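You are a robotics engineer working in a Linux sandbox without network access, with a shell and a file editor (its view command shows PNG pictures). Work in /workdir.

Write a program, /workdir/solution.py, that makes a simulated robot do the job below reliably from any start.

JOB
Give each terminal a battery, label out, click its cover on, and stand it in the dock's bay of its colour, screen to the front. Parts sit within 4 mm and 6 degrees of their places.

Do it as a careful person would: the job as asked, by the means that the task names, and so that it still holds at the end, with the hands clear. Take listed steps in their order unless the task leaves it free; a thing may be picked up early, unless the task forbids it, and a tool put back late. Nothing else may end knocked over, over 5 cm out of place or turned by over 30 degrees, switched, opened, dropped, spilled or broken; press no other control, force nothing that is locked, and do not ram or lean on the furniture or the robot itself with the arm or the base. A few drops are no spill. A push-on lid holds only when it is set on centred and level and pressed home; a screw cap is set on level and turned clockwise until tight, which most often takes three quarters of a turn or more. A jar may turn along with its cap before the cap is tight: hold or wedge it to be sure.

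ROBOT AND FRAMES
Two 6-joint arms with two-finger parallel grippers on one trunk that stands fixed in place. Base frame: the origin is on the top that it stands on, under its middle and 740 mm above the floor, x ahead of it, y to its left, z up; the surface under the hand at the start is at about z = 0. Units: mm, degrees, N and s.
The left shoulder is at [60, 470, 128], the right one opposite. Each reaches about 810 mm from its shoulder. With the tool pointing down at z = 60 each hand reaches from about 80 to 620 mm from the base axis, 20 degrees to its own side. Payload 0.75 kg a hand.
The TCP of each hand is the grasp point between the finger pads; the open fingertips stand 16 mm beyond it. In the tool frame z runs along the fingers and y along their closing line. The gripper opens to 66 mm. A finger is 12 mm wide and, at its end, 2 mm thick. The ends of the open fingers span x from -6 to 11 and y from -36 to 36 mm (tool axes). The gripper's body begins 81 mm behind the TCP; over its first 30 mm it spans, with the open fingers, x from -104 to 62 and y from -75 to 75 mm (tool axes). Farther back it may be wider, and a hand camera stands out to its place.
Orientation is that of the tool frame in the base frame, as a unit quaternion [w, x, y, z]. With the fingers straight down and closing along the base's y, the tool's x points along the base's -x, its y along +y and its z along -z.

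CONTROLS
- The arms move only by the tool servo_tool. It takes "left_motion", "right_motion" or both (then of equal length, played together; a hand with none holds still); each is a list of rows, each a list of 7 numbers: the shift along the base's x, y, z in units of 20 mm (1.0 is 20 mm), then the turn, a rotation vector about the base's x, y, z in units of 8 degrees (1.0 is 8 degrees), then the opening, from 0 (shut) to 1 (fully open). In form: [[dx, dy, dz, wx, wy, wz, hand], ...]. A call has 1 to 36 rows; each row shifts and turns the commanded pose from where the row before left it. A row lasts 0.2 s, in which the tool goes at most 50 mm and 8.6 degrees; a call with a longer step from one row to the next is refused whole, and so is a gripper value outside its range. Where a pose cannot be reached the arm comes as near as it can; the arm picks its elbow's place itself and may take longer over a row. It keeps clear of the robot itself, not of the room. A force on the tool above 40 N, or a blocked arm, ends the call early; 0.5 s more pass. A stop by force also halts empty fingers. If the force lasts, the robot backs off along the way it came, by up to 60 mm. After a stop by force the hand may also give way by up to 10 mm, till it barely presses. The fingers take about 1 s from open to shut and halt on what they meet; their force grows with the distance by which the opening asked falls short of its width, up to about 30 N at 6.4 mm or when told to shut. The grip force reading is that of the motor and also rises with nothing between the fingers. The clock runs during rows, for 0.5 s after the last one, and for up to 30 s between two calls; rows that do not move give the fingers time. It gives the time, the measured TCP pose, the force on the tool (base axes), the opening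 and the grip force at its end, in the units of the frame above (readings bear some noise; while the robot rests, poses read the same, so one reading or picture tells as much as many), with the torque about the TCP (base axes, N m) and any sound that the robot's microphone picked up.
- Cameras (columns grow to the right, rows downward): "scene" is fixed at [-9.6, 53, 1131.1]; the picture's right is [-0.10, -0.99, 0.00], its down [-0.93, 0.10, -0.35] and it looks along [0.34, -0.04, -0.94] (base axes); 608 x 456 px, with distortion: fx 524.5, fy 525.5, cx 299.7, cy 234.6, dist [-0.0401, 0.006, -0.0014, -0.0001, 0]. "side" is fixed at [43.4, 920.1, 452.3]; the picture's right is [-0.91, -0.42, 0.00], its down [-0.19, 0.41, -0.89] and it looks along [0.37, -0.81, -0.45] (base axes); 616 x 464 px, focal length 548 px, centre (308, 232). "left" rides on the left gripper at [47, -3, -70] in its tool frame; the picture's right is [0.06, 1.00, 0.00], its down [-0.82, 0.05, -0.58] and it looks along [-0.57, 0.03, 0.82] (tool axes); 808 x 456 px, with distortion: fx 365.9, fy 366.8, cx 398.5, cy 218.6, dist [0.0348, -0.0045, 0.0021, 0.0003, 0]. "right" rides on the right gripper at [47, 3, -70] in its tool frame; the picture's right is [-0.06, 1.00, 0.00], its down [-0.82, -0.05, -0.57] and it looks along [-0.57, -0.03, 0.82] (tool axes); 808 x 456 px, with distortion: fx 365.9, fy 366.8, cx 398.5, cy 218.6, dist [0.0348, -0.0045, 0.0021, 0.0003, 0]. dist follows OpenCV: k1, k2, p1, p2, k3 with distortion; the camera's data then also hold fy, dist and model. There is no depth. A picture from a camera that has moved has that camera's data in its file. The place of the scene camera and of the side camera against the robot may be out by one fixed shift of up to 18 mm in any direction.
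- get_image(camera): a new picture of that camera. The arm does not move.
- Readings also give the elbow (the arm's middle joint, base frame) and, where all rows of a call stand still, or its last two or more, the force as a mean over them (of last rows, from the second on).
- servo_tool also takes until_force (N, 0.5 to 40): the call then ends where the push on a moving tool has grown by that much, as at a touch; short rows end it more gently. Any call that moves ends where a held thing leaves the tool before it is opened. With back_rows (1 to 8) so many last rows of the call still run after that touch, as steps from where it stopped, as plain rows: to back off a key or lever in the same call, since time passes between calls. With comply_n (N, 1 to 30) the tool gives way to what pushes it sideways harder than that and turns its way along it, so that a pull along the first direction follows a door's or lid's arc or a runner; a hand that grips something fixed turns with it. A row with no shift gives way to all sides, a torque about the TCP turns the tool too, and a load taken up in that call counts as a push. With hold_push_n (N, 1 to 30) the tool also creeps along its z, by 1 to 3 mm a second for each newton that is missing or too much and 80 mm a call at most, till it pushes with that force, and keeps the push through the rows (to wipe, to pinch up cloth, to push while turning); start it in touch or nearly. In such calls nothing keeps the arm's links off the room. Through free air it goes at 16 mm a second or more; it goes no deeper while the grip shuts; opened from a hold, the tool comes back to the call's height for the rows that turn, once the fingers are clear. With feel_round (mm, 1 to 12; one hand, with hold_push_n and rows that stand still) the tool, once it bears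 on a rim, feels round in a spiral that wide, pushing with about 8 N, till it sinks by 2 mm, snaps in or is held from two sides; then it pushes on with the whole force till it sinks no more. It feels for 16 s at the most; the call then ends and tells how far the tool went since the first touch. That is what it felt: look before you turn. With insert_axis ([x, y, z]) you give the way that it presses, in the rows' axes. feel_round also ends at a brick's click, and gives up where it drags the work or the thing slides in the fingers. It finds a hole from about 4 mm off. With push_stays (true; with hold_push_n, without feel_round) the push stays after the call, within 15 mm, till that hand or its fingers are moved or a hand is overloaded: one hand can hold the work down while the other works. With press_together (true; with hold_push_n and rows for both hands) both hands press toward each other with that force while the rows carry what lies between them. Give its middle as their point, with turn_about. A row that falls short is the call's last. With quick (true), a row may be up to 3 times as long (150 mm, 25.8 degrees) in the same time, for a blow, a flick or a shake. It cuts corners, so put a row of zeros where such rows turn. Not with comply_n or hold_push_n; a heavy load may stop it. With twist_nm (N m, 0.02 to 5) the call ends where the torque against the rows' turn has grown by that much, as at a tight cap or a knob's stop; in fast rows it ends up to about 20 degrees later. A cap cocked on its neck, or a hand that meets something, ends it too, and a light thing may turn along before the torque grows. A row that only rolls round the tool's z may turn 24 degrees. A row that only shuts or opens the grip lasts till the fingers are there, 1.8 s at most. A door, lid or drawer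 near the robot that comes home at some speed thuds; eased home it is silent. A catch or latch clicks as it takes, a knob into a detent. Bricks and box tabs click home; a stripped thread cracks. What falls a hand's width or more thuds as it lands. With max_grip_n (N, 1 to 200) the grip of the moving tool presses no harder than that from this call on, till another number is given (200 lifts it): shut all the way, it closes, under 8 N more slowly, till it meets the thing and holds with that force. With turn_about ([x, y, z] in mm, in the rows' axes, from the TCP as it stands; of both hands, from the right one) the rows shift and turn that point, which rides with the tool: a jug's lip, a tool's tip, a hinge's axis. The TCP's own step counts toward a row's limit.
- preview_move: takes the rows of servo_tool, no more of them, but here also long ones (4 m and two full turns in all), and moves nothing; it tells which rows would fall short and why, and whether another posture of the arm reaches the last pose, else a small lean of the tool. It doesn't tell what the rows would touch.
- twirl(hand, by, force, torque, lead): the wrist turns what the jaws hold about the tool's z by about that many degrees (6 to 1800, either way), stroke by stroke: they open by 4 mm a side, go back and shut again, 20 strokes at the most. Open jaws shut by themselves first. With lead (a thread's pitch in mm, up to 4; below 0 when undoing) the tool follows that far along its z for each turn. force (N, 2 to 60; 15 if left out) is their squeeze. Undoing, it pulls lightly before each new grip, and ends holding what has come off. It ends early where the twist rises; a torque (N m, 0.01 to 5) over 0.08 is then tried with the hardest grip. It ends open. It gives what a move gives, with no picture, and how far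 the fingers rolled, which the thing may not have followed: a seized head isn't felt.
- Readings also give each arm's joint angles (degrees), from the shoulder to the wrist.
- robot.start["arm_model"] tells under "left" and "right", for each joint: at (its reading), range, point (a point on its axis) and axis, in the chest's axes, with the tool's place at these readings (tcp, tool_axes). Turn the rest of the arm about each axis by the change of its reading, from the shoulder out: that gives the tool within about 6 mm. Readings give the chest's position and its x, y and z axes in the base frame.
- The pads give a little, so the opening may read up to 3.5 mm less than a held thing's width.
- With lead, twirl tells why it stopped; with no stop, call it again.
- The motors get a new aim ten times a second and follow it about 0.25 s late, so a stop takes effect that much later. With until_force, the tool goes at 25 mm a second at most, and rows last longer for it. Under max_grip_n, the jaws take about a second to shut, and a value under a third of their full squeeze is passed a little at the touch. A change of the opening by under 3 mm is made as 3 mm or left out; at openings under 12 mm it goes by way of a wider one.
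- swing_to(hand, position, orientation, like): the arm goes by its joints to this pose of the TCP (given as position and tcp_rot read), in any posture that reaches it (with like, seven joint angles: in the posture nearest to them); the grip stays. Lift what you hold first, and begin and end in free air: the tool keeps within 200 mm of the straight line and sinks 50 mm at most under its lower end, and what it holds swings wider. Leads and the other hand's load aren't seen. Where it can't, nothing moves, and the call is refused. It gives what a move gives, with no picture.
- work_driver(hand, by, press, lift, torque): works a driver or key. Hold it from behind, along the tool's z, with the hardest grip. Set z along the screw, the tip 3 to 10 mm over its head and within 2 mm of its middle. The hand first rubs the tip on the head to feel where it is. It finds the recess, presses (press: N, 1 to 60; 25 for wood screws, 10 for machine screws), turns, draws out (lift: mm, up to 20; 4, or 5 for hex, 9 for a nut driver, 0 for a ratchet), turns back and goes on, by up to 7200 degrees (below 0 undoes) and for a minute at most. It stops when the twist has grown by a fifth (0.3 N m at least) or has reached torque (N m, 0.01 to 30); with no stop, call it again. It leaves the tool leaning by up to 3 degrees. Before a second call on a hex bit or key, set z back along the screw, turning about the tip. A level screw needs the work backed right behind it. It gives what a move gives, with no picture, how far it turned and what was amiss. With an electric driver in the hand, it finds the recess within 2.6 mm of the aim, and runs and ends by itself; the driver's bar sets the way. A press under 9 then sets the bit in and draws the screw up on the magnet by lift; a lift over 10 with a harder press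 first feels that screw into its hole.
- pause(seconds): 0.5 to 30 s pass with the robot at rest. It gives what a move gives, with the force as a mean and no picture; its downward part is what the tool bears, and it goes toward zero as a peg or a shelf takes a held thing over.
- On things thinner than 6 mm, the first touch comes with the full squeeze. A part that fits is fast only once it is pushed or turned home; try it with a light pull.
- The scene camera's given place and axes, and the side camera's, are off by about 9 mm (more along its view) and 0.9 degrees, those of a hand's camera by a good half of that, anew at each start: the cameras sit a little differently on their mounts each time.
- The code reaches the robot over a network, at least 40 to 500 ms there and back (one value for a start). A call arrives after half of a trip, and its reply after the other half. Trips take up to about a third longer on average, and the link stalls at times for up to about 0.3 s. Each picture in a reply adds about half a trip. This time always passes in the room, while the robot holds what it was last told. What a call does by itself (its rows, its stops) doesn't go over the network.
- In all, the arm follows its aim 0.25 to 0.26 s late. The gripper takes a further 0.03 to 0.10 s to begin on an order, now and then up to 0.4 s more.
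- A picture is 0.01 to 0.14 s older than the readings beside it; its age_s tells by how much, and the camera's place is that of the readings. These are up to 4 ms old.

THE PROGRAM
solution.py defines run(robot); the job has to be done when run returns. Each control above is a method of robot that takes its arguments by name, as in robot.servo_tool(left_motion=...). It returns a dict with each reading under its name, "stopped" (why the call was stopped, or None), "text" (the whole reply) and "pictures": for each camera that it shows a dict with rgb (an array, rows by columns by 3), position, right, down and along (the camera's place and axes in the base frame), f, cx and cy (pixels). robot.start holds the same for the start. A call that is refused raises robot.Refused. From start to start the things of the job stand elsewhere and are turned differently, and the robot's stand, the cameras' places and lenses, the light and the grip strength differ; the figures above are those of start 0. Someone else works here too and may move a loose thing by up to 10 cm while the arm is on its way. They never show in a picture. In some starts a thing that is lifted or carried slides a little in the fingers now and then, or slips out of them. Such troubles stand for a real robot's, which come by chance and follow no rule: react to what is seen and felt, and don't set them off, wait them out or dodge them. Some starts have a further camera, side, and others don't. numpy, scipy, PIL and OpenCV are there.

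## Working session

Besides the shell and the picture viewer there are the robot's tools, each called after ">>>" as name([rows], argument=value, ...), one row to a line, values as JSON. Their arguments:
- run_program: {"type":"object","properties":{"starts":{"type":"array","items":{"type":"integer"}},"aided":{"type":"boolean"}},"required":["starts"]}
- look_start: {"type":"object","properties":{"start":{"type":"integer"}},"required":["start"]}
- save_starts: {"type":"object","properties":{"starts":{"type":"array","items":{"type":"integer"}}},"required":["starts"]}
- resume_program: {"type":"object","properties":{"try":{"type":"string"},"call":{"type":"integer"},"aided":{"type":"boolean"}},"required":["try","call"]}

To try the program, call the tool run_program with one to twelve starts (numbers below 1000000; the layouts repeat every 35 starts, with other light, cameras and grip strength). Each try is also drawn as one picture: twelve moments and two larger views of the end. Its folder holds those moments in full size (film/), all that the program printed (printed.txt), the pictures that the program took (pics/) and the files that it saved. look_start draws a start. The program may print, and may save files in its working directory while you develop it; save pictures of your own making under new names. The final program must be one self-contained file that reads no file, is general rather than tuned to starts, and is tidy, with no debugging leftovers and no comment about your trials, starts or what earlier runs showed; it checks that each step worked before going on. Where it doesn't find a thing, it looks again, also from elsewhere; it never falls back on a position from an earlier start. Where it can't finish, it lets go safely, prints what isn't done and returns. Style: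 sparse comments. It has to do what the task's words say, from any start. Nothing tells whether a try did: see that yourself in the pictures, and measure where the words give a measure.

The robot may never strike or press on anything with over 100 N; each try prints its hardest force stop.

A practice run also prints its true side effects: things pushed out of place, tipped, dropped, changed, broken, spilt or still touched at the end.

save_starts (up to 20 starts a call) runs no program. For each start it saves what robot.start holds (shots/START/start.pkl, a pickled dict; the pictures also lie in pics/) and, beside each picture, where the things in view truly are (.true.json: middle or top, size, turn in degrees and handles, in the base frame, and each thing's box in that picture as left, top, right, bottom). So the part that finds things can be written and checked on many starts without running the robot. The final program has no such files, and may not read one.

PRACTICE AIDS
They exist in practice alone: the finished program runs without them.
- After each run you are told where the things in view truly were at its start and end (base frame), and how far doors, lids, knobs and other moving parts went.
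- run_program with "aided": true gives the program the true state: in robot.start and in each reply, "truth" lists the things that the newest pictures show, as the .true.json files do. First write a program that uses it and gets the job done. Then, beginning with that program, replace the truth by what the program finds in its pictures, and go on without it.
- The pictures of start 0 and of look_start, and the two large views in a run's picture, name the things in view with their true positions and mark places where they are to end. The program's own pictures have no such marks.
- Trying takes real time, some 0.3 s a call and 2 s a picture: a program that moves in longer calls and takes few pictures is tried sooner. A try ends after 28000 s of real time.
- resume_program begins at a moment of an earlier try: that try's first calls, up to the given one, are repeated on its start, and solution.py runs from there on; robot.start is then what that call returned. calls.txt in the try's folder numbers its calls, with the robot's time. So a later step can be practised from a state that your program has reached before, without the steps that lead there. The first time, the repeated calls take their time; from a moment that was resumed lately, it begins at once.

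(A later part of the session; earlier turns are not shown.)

```bash
cd /workdir; sed -n 860,1270p solution.py
```

```text
        """Finds how the camera sits on the gripper."""
        shape, expected = finger_shape(arm.gap), inverse(arm.camera) @ arm.T
        _, points, out = shape.seen_from(inverse(expected)[:3, 3])
        shifts = box_points((-17, -14, -25), (17, 14, 25), 2.3)
        dark = np.clip(feature_map(view.rgb, 'dark'), 0, 1)
        inside, outside = (view.sample(dark, view.project(apply(expected, shifts[:, None] + points + k * out)))
                           for k in (-1.2, 1.2))
        H = np.zeros((6, len(self.filter.P)))
        H[:, arm.eye.states] = -adjoint(arm.eye.local)
        prior = self.filter.spread(H) + MODEL_ERROR
        start = expected @ pose(shifts[(inside - outside).mean(1).argmax()])
        fit = view.fit(shape, expected, prior, start=start, reach=8)
        if fit and fit.quality > 0.7 and fit.shift @ np.linalg.solve(prior, fit.shift) < GATE:
            self.filter.update(H, prior, fit)

    def look(self, arm, survey=False):
        """Takes a picture and brings all that it shows up to date."""
        view = self.picture(arm)
        if survey and arm.gap > 60:
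            self.fit_fingers(view, arm)
        view.mask_fingers(inverse(arm.camera) @ arm.T, arm.gap)
        for thing in self.things:
            thing.seen = None
            if thing.parent:
                thing.seen = self.track_held(view, arm, thing)
            elif thing.known:
                thing.seen = self.track_loose(view, arm, thing)
            if thing.seen is False and not thing.parent:
                thing.seen = self.search(view, arm, thing, thing.surroundings(190))
            elif survey and not thing.known and (arm.has_seen_dock or thing.kind in ('dock', 'terminal')):
                thing.seen = (thing.astray and self.search_tumbled(view, arm, thing)
                              or self.search(view, arm, thing, TABLE) or None)
            arm.has_seen_dock |= bool(self.dock.seen)
        return view

    def track(self, view, arm, thing, start=None, reach=None):
        """True if the thing shows where expected, False if it does not, None if it is out of sight."""
        ray = arm.camera[:3, 3] - thing.T[:3, 3]
        if start is None and norm(ray) > 620:
            return None
        H = adjoint(inverse(thing.T)) @ (thing.jacobian() - arm.eye.jacobian())
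        prior = self.filter.spread(H) + MODEL_ERROR
        if start is None and not thing.parent and np.sqrt(prior[0, 0] + prior[1, 1]) > 15:
            return None if thing.kind in ('battery', 'cover') else False
        fit = view.fit(thing.shape, inverse(arm.camera) @ thing.T, prior, self.occluders(arm, thing), start, reach)
        if fit is None:
            return None
        if fit.quality < GOOD_FIT or fit.shift @ np.linalg.solve(prior, fit.shift) > GATE:
            return False if thing.parent or norm(ray) < 450 and angle(ray, Z) < 58 else None
        self.filter.update(H, prior, fit)
        return True

    def track_loose(self, view, arm, thing):
        """Follows a thing that may have been nudged."""
        seen = self.track(view, arm, thing)
        if seen is False and thing is not self.dock:
            before = self.filter.P.copy()
            thing.doubt(NUDGE)
            if self.track(view, arm, thing):
                return True
            self.filter.P = before
        return seen

    def track_held(self, view, arm, thing):
        """Follows a thing that may have slid between the pads."""
        along_pads = thing.local[1, :3]**2
        slide = np.r_[1 - along_pads, 1.5 * along_pads] + 0.1
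        for sigma, sunk in ((0.4, 0), (2.5, 0), (7, 0), (2, 9), (2, 16)):
            thing.doubt(sigma * slide)
            seen = self.track(view, arm, thing, inverse(arm.camera) @ raised(thing.T, -sunk))
            if seen or seen is None and not sunk:
                return seen
        self.filter.loosen(thing.states, 2.5 * slide, keep=0)
        return False

    def try_pose(self, view, arm, thing, T, sigma):
        """How well the thing fits near the pose T, and its fitted pose."""
        H = adjoint(inverse(T)) @ arm.eye.jacobian()
        prior = self.filter.spread(H) + np.diag(sigma**2) + MODEL_ERROR
        expected = inverse(arm.camera) @ T
        reach = int(np.clip(7 * view.focal[0] / norm(expected[:3, 3]), 7, 28))
        fit = view.fit(thing.shape, expected, prior, self.occluders(arm, thing), reach=reach)
        if not fit or fit.visible < (0.9 if thing.kind == 'battery' else 0.6):
            return 0, T
        if fit.shift[2:5] @ np.linalg.solve(prior[2:5, 2:5], fit.shift[2:5]) > 20:
            return 0, T
        return fit.quality, T @ pose(fit.shift[:3], fit.shift[3:])

    def best_pose(self, view, arm, thing, rivals, sigma):
        """Which of some poses fits clearly best, as (quality, fitted pose, pose); None if none does."""
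        fits = [(*self.try_pose(view, arm, thing, T, sigma), T) for T in rivals]
        quality, fitted, _ = best = max(fits, key=lambda fit: fit[0])
        if any(q > quality - 0.12 and norm(twist(inverse(fitted) @ T)[3:]) > 30 for q, T, _ in fits):
            return None
        ray = unit((fitted - arm.camera)[:3, 3])
        alike = [t for t in self.things if t.known and t is not thing and t.shape is thing.shape]
        distinct = all(norm(np.cross((t.T - fitted)[:3, 3], ray)) > 16 for t in alike)
        return best if distinct and quality > 0.72 else None

    def adopt(self, view, arm, thing, fitted, T, sigma):
        M = inverse(arm.camera) @ fitted
        if thing is self.dock and not self.read_bays(view, M):
            return False
        if not (thing.known and self.track(view, arm, thing, M, 4)):
            thing.assume(T, sigma)
            thing.known = bool(self.track(view, arm, thing, M, 4))
        return thing.known

    def search(self, view, arm, thing, area):
        """Looks for a thing that lies flat anywhere in an area of the table."""
        blob, taken = thing.shape.blob, Boxes(self.boxes(arm, [thing]))
        marks = [(x, y, blob.high / 2) for x, y, _, _ in blob.rects]
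        found = [best for rivals in view.detect(blob, arm.camera, area, self.occluders(arm, thing))
                 if taken.distance(apply(rivals[0], marks)).min() > 4
                 and (best := self.best_pose(view, arm, thing, rivals, ON_TABLE))]
        return bool(found) and self.adopt(view, arm, thing, *max(found, key=lambda best: best[0])[1:], ON_TABLE)

    def search_tumbled(self, view, arm, thing):
        """Looks for a thing that may lean or lie on others; a terminal may be on any face, or in its bay."""
        shape, occluders = thing.shape, self.occluders(arm, thing)
        wells = [t for t in self.terminals if t.stage == 0 and thing.kind == 'battery']
        if thing.kind == 'terminal':
            area, rolls = TABLE, (0, 90, 180, 270)
            groups = [[self.in_bay(thing)]] if thing.stage == 2 else []
        else:
            area, rolls = thing.surroundings(160), (0,)
            groups = [[t.T @ BATTERY_SEAT] for t in wells]
            groups += [[thing.settled() @ pose((x, y, 18))] for x, y in product((-14, 0, 14), repeat=2)]
        for height in (0, 25, 55):
            for ways in view.detect(shape.blob, raised(arm.camera, -height), area, occluders, hollow=len(rolls) > 1):
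                groups.append([raised(T, height) @ shape.lying(roll) for T in ways for roll in rolls])
        if thing.kind == 'battery':
            groups += [[T @ shape.lying(180)] for T, in view.detect(CONTACTS, arm.camera, area, occluders)]
        solid = Boxes(self.boxes(arm, [thing, self.dock] + wells))
        supports = Boxes([box for t in self.things if t is not thing for box in t.boxes()] + FIXTURES)
        unseen = 18 * any(not t.known for t in self.things if t is not thing)
        fits = filter(None, (self.best_pose(view, arm, thing, rivals, TUMBLED) for rivals in groups))
        for _, T, _ in sorted(fits, key=lambda best: -best[0]):
            points = apply(T, shape.surface)
            lowest = points[:, 2].min()
            rests = lowest > -9 and min(lowest - unseen, supports.distance(points).min()) < 7
            if rests and solid.distance(points).mean() > 3:
                return self.adopt(view, arm, thing, T, T, TUMBLED)
        return False

    def shows_inside(self, view, arm, cover):
        """Whether a cover is seen from its hollow side, which is darker along the walls."""
        points = box_points((-18, -20, 6), (18, 20, 6), 4).reshape(11, -1, 3)
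        shade = np.median(view.sample(view.rgb, view.project(apply(inverse(arm.camera) @ cover.T, points))), (1, 2))
        return shade[0] + shade[-1] < 1.72 * shade[5]

    def read_bays(self, view, M):
        bays = {}
        for y in BAYS:
            pixels = view.project(apply(M, box_points((-36, y - 20, BAY_FLOOR), (-26, y + 20, BAY_FLOOR), 5)))[None]
            rgb = view.sample(view.rgb, pixels)
            share, colour = max((feature_map(rgb, colour).mean(), colour) for colour in COLOURS)
            if share > 0.3:
                bays[colour] = y
        if len(bays) == len(BAYS):
            self.bays = bays
        return len(bays) >= 3 and bays.items() <= self.bays.items()


# ---------------------------------------------------------------- planning

HOME = (20, 260, 250)
HOVER = 55
DRAG_GAP = 18
# How far along its length from the middle a thing is taken, and how deep the fingertips go.
GRIPS = {'terminal': (-8, 17), 'battery': (0, 8), 'cover': (0, 7.6)}
# The roll at which a thing is set down; from its side it is tipped onto its screen.
SET_DOWN = {0: 0, 90: 40, 180: 180, 270: -40}
WORK_SPOT = np.array([230, -10])
STORE_SPOT = np.array([200, 230])
# The grip that stands a terminal in the dock: near its top end, from the screen side, the camera uppermost.
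DOCKING_GRASP = pose((0, 50, 10.5), 25 * X) @ frame(Y, -X, Z)
# The robot keeps a hand this far from its own arm's foot: heights and radii.
KEEP_OUT = ((0, 40, 95, 135), (100, 111, 111, 93))
FOREARM = np.outer(np.linspace(0, 340, 7), X)

# A grasp: the arm, the tool's pose in the thing's frame and the opening on the way in.
Grasp = namedtuple('Grasp', 'arm local gap')


def top_grasp(point, yaw, tilt=0):
    """A tool pose with the fingertips at a point and the pads closing across the y axis turned by yaw."""
    lift = 5 * abs(np.sin(tilt * RAD)) * Z
    return pose(point + lift, (90 + yaw) * Z) @ pose(turn=tilt * Y) @ DOWN @ pose(-FINGERTIP)


BACK_GRASP = top_grasp((0, -8, 4), 180)


class Planner(World):
    """Chooses grasps, places and ways; it moves nothing."""

    def home(self, arm):
        return over_table(arm.side, *HOME)

    def load(self, arm):
        """Points on a hand and on what it holds, in the tool frame."""
        points = tool_points(arm.gap)
        return np.vstack([points, apply(arm.held.local, arm.held.shape.surface)]) if arm.held else points

    def clearance(self, arm, joints, boxes, points, lowness=1):
        """The least distance from an arm and its load to the boxes and, times `lowness`, to the table."""
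        frames = chain(arm.shoulder, joints)
        placed = apply(frames[-1], points)
        room = min(boxes.distance(placed).min(), placed[:, 2].min() * lowness,
                   boxes.distance(apply(frames[2], FOREARM)).min() - 40)
        if norm(frames[-1][:2, 3] - arm.shoulder[:2]) > 280:
            return room
        read = apply(forward(arm.nominal * Z, joints - arm.offset), points[np.abs(points[:, 0]) < 48])
        return min(room, (norm(read[:, :2], axis=1) - np.interp(read[:, 2], *KEEP_OUT)).min())

    def room(self, arm, poses, boxes, points):
        """The least clearance at these tool poses near the table; below 0 if one is out of reach."""
        joints = [arm.solve(T) for T in poses]
        if min(map(arm.margin, joints)) < 0:
            return -1
        return min(self.clearance(arm, q, boxes, points, lowness=4) for q in joints)

    def fixed_boxes(self, arm, without=()):
        """The obstacles of an arm once the other one is out of the way."""
        return self.boxes(arm, without)[len(arm.boxes()):]

    def route(self, arm, goal, margin=25):
        """Joint waypoints to a tool pose that keep clear of everything, if there are any."""
        boxes, points = Boxes(self.boxes(arm, [arm.held])), self.load(arm)
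        start, end = arm.joints, arm.solve(goal)
        if arm.margin(end) < -2:
            return None
        ends = [(q, self.clearance(arm, q, boxes, points)) for q in (start, end)]

        def shortfall(route):
            steps = [np.linspace(a, b, int(np.abs(b - a).max() / 4) + 2) for a, b in zip([start] + route, route)]
            worst = 0
            for q in np.vstack(steps):
                wanted = min(margin, *(0.8 * room - 1 + 0.7 * np.abs(q - at).max() for at, room in ends))
                worst = max(worst, wanted - self.clearance(arm, q, boxes, points))
                if worst >= best[0]:
                    break
            return worst

        def over(T, height):
            joints = arm.solve(raised(T, max(height - T[2, 3], 0)))
            return np.clip(joints, JOINT_LOW + arm.offset, JOINT_HIGH + arm.offset)

        routes = [[]]
        for z in (75, 95, 125, 170, 230, 290, 360):
            rise, fall = over(arm.T, z), over(goal, z)
            routes.append([rise, fall])
            for azimuth, radius in product((45, 20, 70), (330, 260, 200)) if z in (95, 230, 360) else ():
                middle = arm.solve(over_table(arm.side, azimuth, radius, z))
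                middle[5] = (start[5] + end[5]) / 2
                routes += [[middle], [rise, middle, fall]] if arm.margin(middle) > 10 else []
        best = np.inf, None
        for route in routes:
            best = min(best, (shortfall(route + [end]), route + [end]), key=lambda option: option[0])
            if best[0] <= 0:
                break
        return best[1] if best[0] < 0.7 * margin else None

    def viewpoints(self, point):
        """Tool poses that show a point of the table from above, the nearer arm first."""
        views = []
        for arm in sorted(self.arms, key=lambda arm: norm(point - arm.shoulder)):
            boxes = Boxes(self.fixed_boxes(arm, [arm.held]))
            x, y, _ = point - arm.shoulder
            for roll in (0, 70):
                for distance, pitch in product((300, 380), (0, 15, -15, 30)):
                    T = pose(point, (np.arctan2(y, x) / RAD + arm.side * roll) * Z) @ pose(turn=-pitch * Y) @ DOWN
                    T = T @ pose(distance * np.array([0.33, 0, -0.94]) - arm.mount[:3, 3])
                    if arm.solve(T)[2] > 40 and self.room(arm, [T], boxes, tool_points(FULL_GAP)) > 30:
                        views.append((arm, T))
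                        break
        return views

    def can_take(self, thing, grasp, T, wanted, later=(), extra=()):
        """Whether a grasp has the wanted room on a thing at T and at its later poses."""
        poses = [above(P, height) @ grasp.local for P in (T, *later) for height in (0, HOVER)]
        boxes = Boxes(self.fixed_boxes(grasp.arm, [thing]) + list(extra))
        return self.room(grasp.arm, poses, boxes, tool_points(grasp.gap)) > wanted

    def grasp(self, thing, T, arms=None, least_tilt=-90, **options):
        """The handiest way to take a thing at the pose T from above, if there is one."""
        lying = thing.shape.lying(thing.roll)
        along, depth = GRIPS[thing.kind]
        point = (0, along, apply(lying, thing.shape.solids[0])[:, 2].max() - depth)
        width = np.ptp(apply(lying, thing.shape.surface)[:, 0])
        for wanted, spare, count in ((7, 16, 1), (5, 10, 5), (1.5, 7, 7)):
            for arm, tilt, yaw in product(arms or self.arms, (0, 12, -12, 24, -24, 34, -34)[:count], (180, 0)):
                grasp = Grasp(arm, inverse(lying) @ top_grasp(point, yaw, tilt), min(width + spare, FULL_GAP))
                if tilt >= least_tilt and self.can_take(thing, grasp, T, wanted, **options):
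                    return grasp
        return None

    def docking_grasp(self, terminal):
        return Grasp(self.left if self.bays[terminal.colour] > 0 else self.right, DOCKING_GRASP, FULL_GAP)

    def opposite_grasp(self, giver):
        """How the other hand takes a held thing from its far face, next to the fingers that hold it."""
        thing = giver.held
        lying, way = thing.shape.lying(thing.roll + 180), np.sign(thing.local[0, 1])
        along = apply(inverse(thing.local), FINGERTIP)[1] + 0.7 * way * thing.shape.surface[:, 1].max()
        point = (0, along, apply(lying, thing.shape.solids[0])[:, 2].max() - GRIPS[thing.kind][1])
        return Grasp(self.other(giver), inverse(lying) @ top_grasp(point, 90 + 90 * way), FULL_GAP)

    def drag(self, thing):
        """A fingertip hold on the top of a thing and a pose to slide it to at which it can be taken."""
        boxes = Boxes(self.fixed_boxes(self.left, [thing]))
        outline = apply(thing.T, thing.shape.surface)
        tight = min(boxes.distance(outline).min() - 1, 6)
        lying = thing.shape.lying(thing.roll)
        along = (-38, 12, 12)[thing.stage] if thing.kind == 'terminal' else 0
        touch = (0, along, apply(lying, thing.shape.surface)[:, 2].max())
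        for distance, heading in product((50, 75, 100, 130), range(0, 360, 20)):
            shift = pose(turn=heading * Z)[:3, 0] * distance
            T = pose(shift) @ thing.T
            if (not np.all(np.abs(T[:2, 3] - np.mean(TABLE, 0)) < np.ptp(TABLE, 0) / 2 - 90)
                    or min(boxes.distance(outline + k * shift).min() for k in np.linspace(0.1, 1.1, 9)) < tight
                    or not self.grasp(thing, pose(0.7 * shift) @ thing.T) or not self.grasp(thing, T)):
                continue
            for wanted, arm, tilt, yaw in product((10, 2), self.arms, (0, -15, 15, -30, 30), range(0, 360, 30)):
                hold = Grasp(arm, inverse(lying) @ top_grasp(touch, yaw, tilt), DRAG_GAP)
                if self.can_take(thing, hold, thing.T, wanted, [T]):
                    return hold, T
        raise Setback(f'the {thing.name} is out of reach')

    def workable(self, terminal, T, spare=0):
        """Whether the next step can be done on a terminal that lies at T."""
        if terminal.stage == 2 and self.can_take(terminal, self.docking_grasp(terminal), T, 1.5 + spare):
            return True
        tools = [T @ BACK_GRASP, T @ top_grasp((0, 12, 22), 180)]
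        for arm, tool in product(self.arms, tools):
            joints = arm.solve(raised(tool, HOVER))
            if joints[2] < 42 + spare or arm.margin(joints) < 4 + spare or T[2, 2] < 0.99:
                return False
        without = [terminal] + [arm.held for arm in self.arms]
        return all(self.room(arm, tools, Boxes(self.fixed_boxes(arm, without)), tool_points(FULL_GAP)) > 4 + spare
                   for arm in self.arms)

    def free_places(self, thing, near):
        """Poses to set a thing down at with room round it, the nearest to a point first."""
        boxes = Boxes(self.fixed_boxes(self.left, [t for t in self.things if t is thing or t.parent]))
        lying = thing.shape.lying(SET_DOWN[thing.roll])
        points = thing.shape.surface
        spots = sorted(product(range(110, 420, 20), range(-330, 340, 20)), key=lambda spot: norm(spot - near))
        for (x, y), yaw in product(spots, (90, -90, 60, -120, 120, -60, 30, -150, 150, -30, 0, 180)):
            T = pose((x, y, 0), yaw * Z) @ lying
            if boxes.distance(apply(T, points)).min() > (45 if thing.roll % 180 else 22):
                yield T

    def handover_pose(self, grasp, onward):
        """Where the other hand holds its load for a grasp that then goes on to the tool pose `onward`."""
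        receiver, giver = grasp.arm, self.other(grasp.arm)
        side, thing, then = receiver.side, giver.held, receiver.solve(onward)
        options = []
        spots = product((175, 225, 275), (-50, 0, 50), (160, 200, 240, 290))
        for (x, y, z), yaw, roll in product(spots, (15, 30, 45, 60), (0, 30, 60)):
            T = pose((x, y, z), side * yaw * Z) @ frame(Z, side * X, side * Y) @ pose(turn=-side * roll * Z)
            give = giver.solve(T)
            take = [receiver.solve(T @ thing.local @ grasp.local @ pose(-back * Z)) for back in (0, 80)]
            bent = all(q[4] > 25 and q[2] > 40 for q in take + [give])
            if bent and min(giver.margin(give), *map(receiver.margin, take)) > 5:
                cost = np.abs(take[0] - then)[3:].max() + 0.3 * np.abs(give - giver.joints)[3:].max() + 0.3 * z
                options.append((cost, T))
        boxes = Boxes(self.fixed_boxes(giver, [thing]))
        points = tool_points(FULL_GAP)
        for _, T in sorted(options, key=lambda option: option[0]):
            tools = (giver, T), (receiver, T @ thing.local @ grasp.local)
            if all(self.clearance(arm, arm.solve(tool @ pose(-back * Z)), boxes, points) > 25
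                   for arm, tool in tools for back in (0, 80)):
                return T
        raise Setback(f'no place to hand the {thing.name} over')


# ---------------------------------------------------------------- skills

class Skills(Planner):
    """Single steps; each checks its result and raises Setback if it is amiss."""

    def check(self, arm, stopped):
        if stopped:
            raise Setback(f'{arm.name} arm: {stopped}')

    def travel(self, arm, goal):
        if not (route := self.route(arm, goal)):
            raise Setback(f'the {arm.name} arm has no free way')
        self.check(arm, arm.follow(route))

    def slide(self, arm, goal, **options):
        self.check(arm, arm.line(goal, **options))

    def parked(self, arm):
        return norm(arm.miss(self.home(arm))[0]) < 30

    def park(self, arm):
        if not self.parked(arm):
            if not self.route(arm, self.home(arm)):
                self.travel(self.other(arm), self.home(self.other(arm)))
            self.travel(arm, self.home(arm))

    def confirm(self, arm, *things):
        """Takes a picture in which the things have to show; only what is held may be out of sight."""
        view = self.look(arm)
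        for thing in things:
            if thing.seen is False or not (thing.seen or thing.parent):
                if not thing.parent and thing is not self.dock:
                    thing.lose()
```

```bash
cd /workdir; sed -n 1270,1690p solution.py
```

```text
                    thing.lose()
                raise Setback(f'the {thing.name} is not where it was')
        return view

    def align(self, arm, goal, things, across, along, axis=Z):
        """Goes to the tool pose goal() until a picture agrees, across and along an axis."""
        for attempt in range(10):
            shift, turn = arm.miss(goal())
            if norm(np.cross(shift, axis)) > 20 or turn > 15:
                raise Setback(f'the {things[0].name} has moved')
            self.slide(arm, goal(), speed=15)
            self.confirm(arm, *things)
            shift, turn = arm.miss(goal())
            if max(norm(np.cross(shift, axis)) / across, abs(shift @ axis) / along, turn / 1.2) < 1 + 0.1 * attempt:
                return
        raise Setback(f'the {arm.name} arm does not settle')

    def clasp(self, arm, thing):
        """Shuts the fingers on a thing, which centres it between them."""
        local = inverse(arm.T) @ thing.T
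        across = local[:3, np.abs(local[1, :3]).argmax()]
        local[:3, :3] = pose(turn=np.cross(across, Y) * np.sign(across[1]) / RAD)[:3, :3] @ local[:3, :3]
        span = apply(local, thing.shape.surface)[:, 1]
        local[1, 3] -= (span.min() + span.max()) / 2
        self.check(arm, arm.grip(0))
        if not -4.5 < arm.gap - np.ptp(span) < 2:
            raise Setback(f'the grip on the {thing.name} failed')
        thing.assume(arm.T @ local, (0.4, 1, 1, 1, 0.5, 0.5), arm)
        arm.held = thing

    def release(self, arm, T, sigma):
        thing, arm.held = arm.held, None
        thing.assume(T, sigma)
        self.check(arm, arm.grip(arm.gap + 9.5))

    def pick(self, thing, grasp):
        arm = grasp.arm

        def over(height):
            return above(thing.T, height) @ grasp.local

        self.park(self.other(arm))
        arm.opening = grasp.gap / FULL_GAP
        self.travel(arm, over(HOVER))
        view = self.confirm(arm, thing)
        if thing.kind == 'cover' and self.shows_inside(view, arm, thing) != thing.upturned:
            thing.assume(thing.T @ pose(COVER_BOX[1][2] * Z, 180 * Y), np.ones(6))
            raise Setback('the cover lies the other way up')
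        top = apply(thing.T, thing.shape.surface)[:, 2].max()
        clear = min(top - apply(over(0), FINGERTIP)[2] + 6, 38)
        self.align(arm, lambda: over(clear), [thing], 2.5, 4)
        self.align(arm, lambda: over(0), [thing], 1.8, 1.3)
        self.clasp(arm, thing)
        self.slide(arm, over(35))
        self.confirm(arm, thing)

    def put_down(self, arm, T):
        thing = arm.held
        self.park(self.other(arm))
        self.travel(arm, raised(T, 30) @ inverse(thing.local))
        self.look(arm)
        self.slide(arm, raised(T, 6) @ inverse(thing.local), speed=12)
        self.look(arm)
        arm.line(raised(T, -0.5) @ inverse(thing.local), speed=4, free=False)
        self.release(arm, thing.T, ON_TABLE)
        thing.assume(thing.settled(), JUST_PLACED)
        self.slide(arm, arm.T @ pose(-HOVER * Z) if abs(T[2, 0]) > 0.3 else raised(arm.T, HOVER))
        self.confirm(arm, thing)

    def set_aside(self, arm):
        thing = arm.held
        hold = Grasp(arm, inverse(thing.local), FULL_GAP)
        for T in self.free_places(thing, WORK_SPOT if thing.kind == 'terminal' else STORE_SPOT * [1, arm.side]):
            if self.can_take(thing, hold, T, 5):
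                return self.put_down(arm, T)
        raise NoPlace(f'no place for the {thing.name}')

    def slide_clear(self, thing):
        """Slides a thing under the fingertips to where it can be taken."""
        (arm, local, gap), T = self.drag(thing)
        self.park(self.other(arm))
        arm.opening = gap / FULL_GAP
        self.travel(arm, raised(thing.T @ local, HOVER))
        self.confirm(arm, thing)
        self.align(arm, lambda: raised(thing.T @ local, 5), [thing], 3, 2)
        thing.assume(T, ON_TABLE)
        thing.lose()
        self.check(arm, arm.wipe(raised(T @ local, 5), 5))
        arm.opening = 1.0

    def lower_onto(self, arm, terminal, seat, clear, depth):
        """Sets the held part down over its seat, as far as `depth`, trying again if it catches."""
        part = arm.held

        def over(height):
            return raised(terminal.T @ seat, height) @ inverse(part.local)

        self.travel(arm, over(clear + 30))
        self.slide(arm, over(clear + 9), speed=15)
        self.look(arm)
        for _ in range(4):
            self.align(arm, lambda: over(clear), [terminal, part], 0.8, 2)
            self.slide(arm, over(depth), speed=4, free=False)
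            terminal.doubt(0.3 * NUDGE)
            self.confirm(arm, terminal, part)
            offset = twist(inverse(terminal.T @ seat) @ part.T)
            if offset[2] < depth + 3 and norm(offset[:2]) < 1.7:
                return
            self.slide(arm, raised(arm.T, clear + 4 - offset[2]), speed=8)
        raise Setback(f'the {part.name} does not go on the {terminal.name}')

    def attach(self, part, terminal, seat):
        """Makes a part that sits in its place one with the terminal; False if it does not sit there."""
        offset = twist(inverse(terminal.T @ seat) @ part.T)
        if norm(offset[:3]) > 3 or norm(offset[3:]) > 4.5:
            return False
        self.things.remove(part)
        terminal.stage += 1
        terminal.shape = terminal_shape(terminal.colour, terminal.stage)
        return True

    def leave_on(self, arm, terminal, seat):
        part = arm.held
        self.release(arm, terminal.T @ seat, (2, 2, 2, 3, 3, 3))
        self.slide(arm, raised(arm.T, 20))
        terminal.doubt(NUDGE)
        self.confirm(arm, terminal, part)
        if not self.attach(part, terminal, seat):
            raise Setback(f'the {part.name} does not sit in its place')
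        self.slide(arm, raised(arm.T, 20))

    def seat_battery(self, arm, terminal):
        tips = apply(inverse(arm.held.local), FINGERTIP)[2]
        self.lower_onto(arm, terminal, BATTERY_SEAT, 15, np.clip(15.5 - tips, 2, 7))
        self.leave_on(arm, terminal, BATTERY_SEAT)

    def click_cover(self, arm, terminal):
        seat = COVER_SEAT @ pose(turn=180 * Z * (arm.held.local[0, 1] < 0))
        clicks = arm.clicks
        self.lower_onto(arm, terminal, seat, 9, 0.5)
        rest = arm.aim
        for force in (14, 20, 26, 32):
            self.check(arm, arm.push(rest, -force * Z))
            if arm.clicks > clicks:
                break
        else:
            raise Setback('the cover did not click')
        self.check(arm, arm.push(rest, 0 * Z))
        self.leave_on(arm, terminal, seat)

    def hand_over(self, grasp, onward):
        receiver, giver = grasp.arm, self.other(grasp.arm)
        thing = giver.held
        self.travel(giver, self.handover_pose(grasp, onward))
        receiver.opening = 1.0

        def behind(distance):
            return thing.T @ grasp.local @ pose(-distance * Z)

        self.travel(receiver, behind(80))
        if thing.kind == 'battery':
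            # Its ends look alike until the label shows.
            self.look(receiver)
            swap = pose(turn=180 * Z * (thing.seen is False))
            thing.local, grasp = thing.local @ swap, grasp._replace(local=swap @ grasp.local)
        self.confirm(receiver, thing)
        axis = receiver.T[:3, 2]
        self.align(receiver, lambda: behind(40), [thing], 2.5, 4, axis)
        self.align(receiver, lambda: behind(0), [thing], 1.8, 2, axis)
        self.clasp(receiver, thing)
        giver.held = None
        self.check(giver, giver.grip(FULL_GAP))
        self.slide(giver, giver.T @ pose(-70 * Z))
        self.confirm(receiver, thing)

    def turn_over(self, thing, grasp):
        self.pick(thing, grasp)
        opposite = self.opposite_grasp(grasp.arm)
        self.hand_over(opposite, self.home(opposite.arm))
        self.set_aside(opposite.arm)

    def bay_offset(self, terminal):
        return twist(inverse(self.in_bay(terminal)) @ terminal.T)

    def docked(self, terminal):
        if terminal.stage < 2 or terminal.parent or not terminal.known:
            return False
        offset = self.bay_offset(terminal)
        return abs(offset[1]) < 5 and norm(offset[:3]) < 9 and norm(offset[3:]) < 8

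    def stand_in_bay(self, arm):
        terminal = arm.held

        def over(height):
            return self.in_bay(terminal, height) @ inverse(terminal.local)

        def sinks_to(height):
            self.slide(arm, over(height), speed=5, free=False)
            self.confirm(arm, self.dock, terminal)
            return self.bay_offset(terminal)[1] < height + 5

        self.park(self.other(arm))
        self.travel(arm, over(62))
        self.confirm(arm, self.dock, terminal)
        self.slide(arm, over(60))
        self.align(arm, lambda: over(47), [self.dock, terminal], 4, 5)
        for _ in range(4):
            self.align(arm, lambda: over(36), [self.dock, terminal], 1.2, 3)
            if sinks_to(20) and sinks_to(-1):
                break
            self.slide(arm, raised(arm.T, 40 - self.bay_offset(terminal)[1]), speed=8)
        else:
            raise Setback(f'the {terminal.name} does not go into its bay')
        self.release(arm, self.in_bay(terminal), (1, 2, 1, 1.5, 1.5, 1.5))
        self.slide(arm, arm.T @ pose(-70 * Z))
        self.confirm(arm, self.dock, terminal)
        if not self.docked(terminal):
            raise Setback(f'the {terminal.name} does not stand in its bay')


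# ---------------------------------------------------------------- the job

# Views of the table, as arguments of over_table.
DOCK_VIEWS = ((48, 310, 290, -8, 0), (62, 300, 290, -5, -30), (35, 300, 310, -5, 35), (50, 260, 330, 10, 0))
TABLE_VIEWS = ((45, 220, 280, -20, 0), (60, 280, 280, -20, -45), (60, 280, 280, -20, -90), (30, 280, 280, -20, 0),
               (15, 340, 280, -20, 45), (75, 220, 280, 0, -45), (0, 220, 280, 15, 90))
# The steps that a terminal may take, a failed one counting twice.
PATIENCE = 24


class Job(Skills):
    """Picks the next step from how things stand, so that it can go on after any setback."""

    upset = False

    def lost(self):
        return [thing for thing in self.things if not thing.known]

    def loose(self):
        return [t for t in self.things if t.known and t is not self.dock and not t.parent and not self.docked(t)]

    def view_from(self, arm, T):
        """Takes a survey picture from a pose, if there is a way to it."""
        if route := self.route(arm, T):
            self.check(arm, arm.follow(route))
            self.look(arm, survey=True)
        return bool(route)

    def survey(self):
        for arm in self.arms:
            self.park(arm)
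        for arm in self.arms:
            for view in DOCK_VIEWS:
                self.view_from(arm, over_table(arm.side, *view))
                if arm.has_seen_dock:
                    break
            self.park(arm)
        for i, view in enumerate(TABLE_VIEWS):
            if i < 4 or self.lost():
                for arm in self.arms:
                    self.view_from(arm, over_table(arm.side, *view))

    def look_round(self, thing):
        """Looks at a thing's place from several sides, till two views agree on how it lies."""
        sightings = 0
        for arm, T in self.viewpoints(thing.T[:3, 3] * [1, 1, 0]):
            self.park(self.other(arm))
            if not self.view_from(arm, T):
                continue
            if thing.seen is False:
                thing.lose()
            sightings = sightings + bool(thing.seen) if thing.known else 0
            if sightings == 2:
                break
        if thing.known:
            thing.astray = False
            if not thing.awry():
                thing.assume(thing.settled(), JUST_PLACED)

    def find_lost(self):
        """Looks where each lost thing was last, and then over the whole table."""
        for thing in self.lost():
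            if thing.astray:
                self.look_round(thing)
        if self.lost():
            self.survey()
        for thing in self.things:
            if thing.known and thing.astray:
                self.look_round(thing)
        for part, terminal in product(self.loose(), self.loose()):
            if (part.kind, terminal.kind, terminal.stage) == ('battery', 'terminal', 0):
                self.attach(part, terminal, BATTERY_SEAT)

    def relocate(self, thing, near, suits=lambda T: True):
        if not (grasp := self.grasp(thing, thing.T)):
            self.slide_clear(thing)
            return self.find_lost()
        if thing.upturned:
            return self.turn_over(thing, grasp)
        for T in self.free_places(thing, near):
            if (thing.roll % 180 or suits(T)) and (grasp := self.grasp(thing, thing.T, later=[T])):
                self.pick(thing, grasp)
                return self.put_down(grasp.arm, T)
        raise NoPlace(f'no place for the {thing.name}')

    def store(self, thing, suits):
        self.relocate(thing, STORE_SPOT * np.sign([1, thing.T[1, 3]]), suits)

    def lay_out(self, terminal):
        """Brings a terminal to where both hands reach it; if there is no room, clears a thing away."""
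        try:
            self.relocate(terminal, WORK_SPOT, lambda T: self.workable(terminal, T, spare=5))
        except NoPlace:
            thing = min(self.loose(), key=lambda t: (t is terminal, norm(t.T[:2, 3] - WORK_SPOT)))
            self.store(thing, lambda T: norm(T[:2, 3] - WORK_SPOT) > 200)

    def fit_part(self, terminal):
        steps = ('battery', BATTERY_SEAT, self.seat_battery), ('cover', COVER_SEAT, self.click_cover)
        kind, seat, fit = steps[terminal.stage]
        parts = sorted((t for t in self.loose() if t.kind == kind), key=lambda t: norm((t.T - self.dock.T)[:2, 3]))
        if not parts:
            raise Setback(f'no {kind} is to be seen')

        def grasp_for(part, T):
            return self.grasp(part, T, self.arms[::-1], least_tilt=-12, later=[raised(terminal.T @ seat, 5)])

        for part in parts:
            if grasp := grasp_for(part, part.T):
                self.pick(part, grasp)
                return fit(grasp.arm, terminal)
        self.relocate(parts[0], STORE_SPOT * [1, -1], lambda T: grasp_for(parts[0], T))

    def deliver(self, terminal):
        """Takes a finished terminal to its bay, but first moves what would then be shut in."""
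        docked = [(self.in_bay(terminal), *solid) for solid in terminal.shape.solids]
        for thing in self.loose():
            if thing is not terminal and self.grasp(thing, thing.T) and not self.grasp(thing, thing.T, extra=docked):
                return self.store(thing, lambda T: self.grasp(thing, T, extra=docked))
        grasp = self.docking_grasp(terminal)
        if self.can_take(terminal, grasp, terminal.T, 1.5):
            self.pick(terminal, grasp)
        else:
            self.pick(terminal, Grasp(self.other(grasp.arm), BACK_GRASP, FULL_GAP))
            self.hand_over(grasp, self.in_bay(terminal, 60) @ grasp.local)
        self.stand_in_bay(grasp.arm)

    def advance(self, terminal):
        if self.docked(terminal):
            return
        if not terminal.known or not self.dock.known:
            raise Setback(f'the {terminal.name} or its bay is not to be seen')
        ready = terminal.stage == 2 and self.workable(terminal, terminal.T)
        awry = [t for t in self.loose() if (t.awry() or t.upturned) and not (t is terminal and ready)]
        thing = max(awry, key=lambda t: apply(t.T, t.shape.surface)[:, 2].mean(), default=terminal)
        if thing is not terminal:
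            self.relocate(thing, thing.T[:2, 3])
        elif awry or not self.workable(terminal, terminal.T):
            self.lay_out(terminal)
        elif terminal.stage < 2:
            self.fit_part(terminal)
        else:
            self.deliver(terminal)

    def back_off(self, arm):
        goal = raised(arm.T, 45) if arm.held else arm.T @ pose(-60 * Z)
        boxes, points = Boxes(self.boxes(arm, [arm.held])), self.load(arm)
        now, then = (self.clearance(arm, arm.solve(T), boxes, points) for T in (arm.T, goal))
        if not self.parked(arm) and arm.margin(arm.solve(goal)) > -5 and then > min(now, 20) - 3:
            arm.line(goal, speed=12)

    def recover(self):
        """Frees the hands, finds what has gone astray and puts down what is still held."""
        for arm in self.arms:
            arm.grip(0 if arm.held else arm.gap + 8)
            if arm.held and arm.gap < 8:
                arm.held.lose()
                arm.held = None
        for arm in sorted(self.arms, key=lambda arm: bool(arm.held)):
            self.back_off(arm)
            arm.opening = float(not arm.held)
        self.find_lost()
        for arm in self.arms:
            if arm.held:
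                self.set_aside(arm)

    def attempt(self, step, *arguments):
        try:
            if self.upset:
                self.recover()
            self.upset = False
            step(*arguments)
        except Setback as setback:
            print(setback)
            self.upset = True
        return not self.upset

    def finish(self):
        for arm in self.arms:
            self.park(arm)

    def work(self):
        self.attempt(self.survey)
        effort = dict.fromkeys(self.terminals, 0)
        while waiting := [t for t in self.terminals if not self.docked(t) and effort[t] < PATIENCE]:
            terminal = min(waiting, key=lambda t: (-t.stage, norm(t.T[:2, 3] - WORK_SPOT)))
            effort[terminal] += 1 if self.attempt(self.advance, terminal) else 2
        any(self.attempt(self.finish) for _ in range(3))
        for terminal in self.terminals:
            if not self.docked(terminal):
                missing = ('has no battery, has no cover and ', 'has no cover and ', '')[terminal.stage]
                print(f'Not done: the {terminal.name} {missing}is not in its bay.')


def run(robot):
    Job(robot).work()
```

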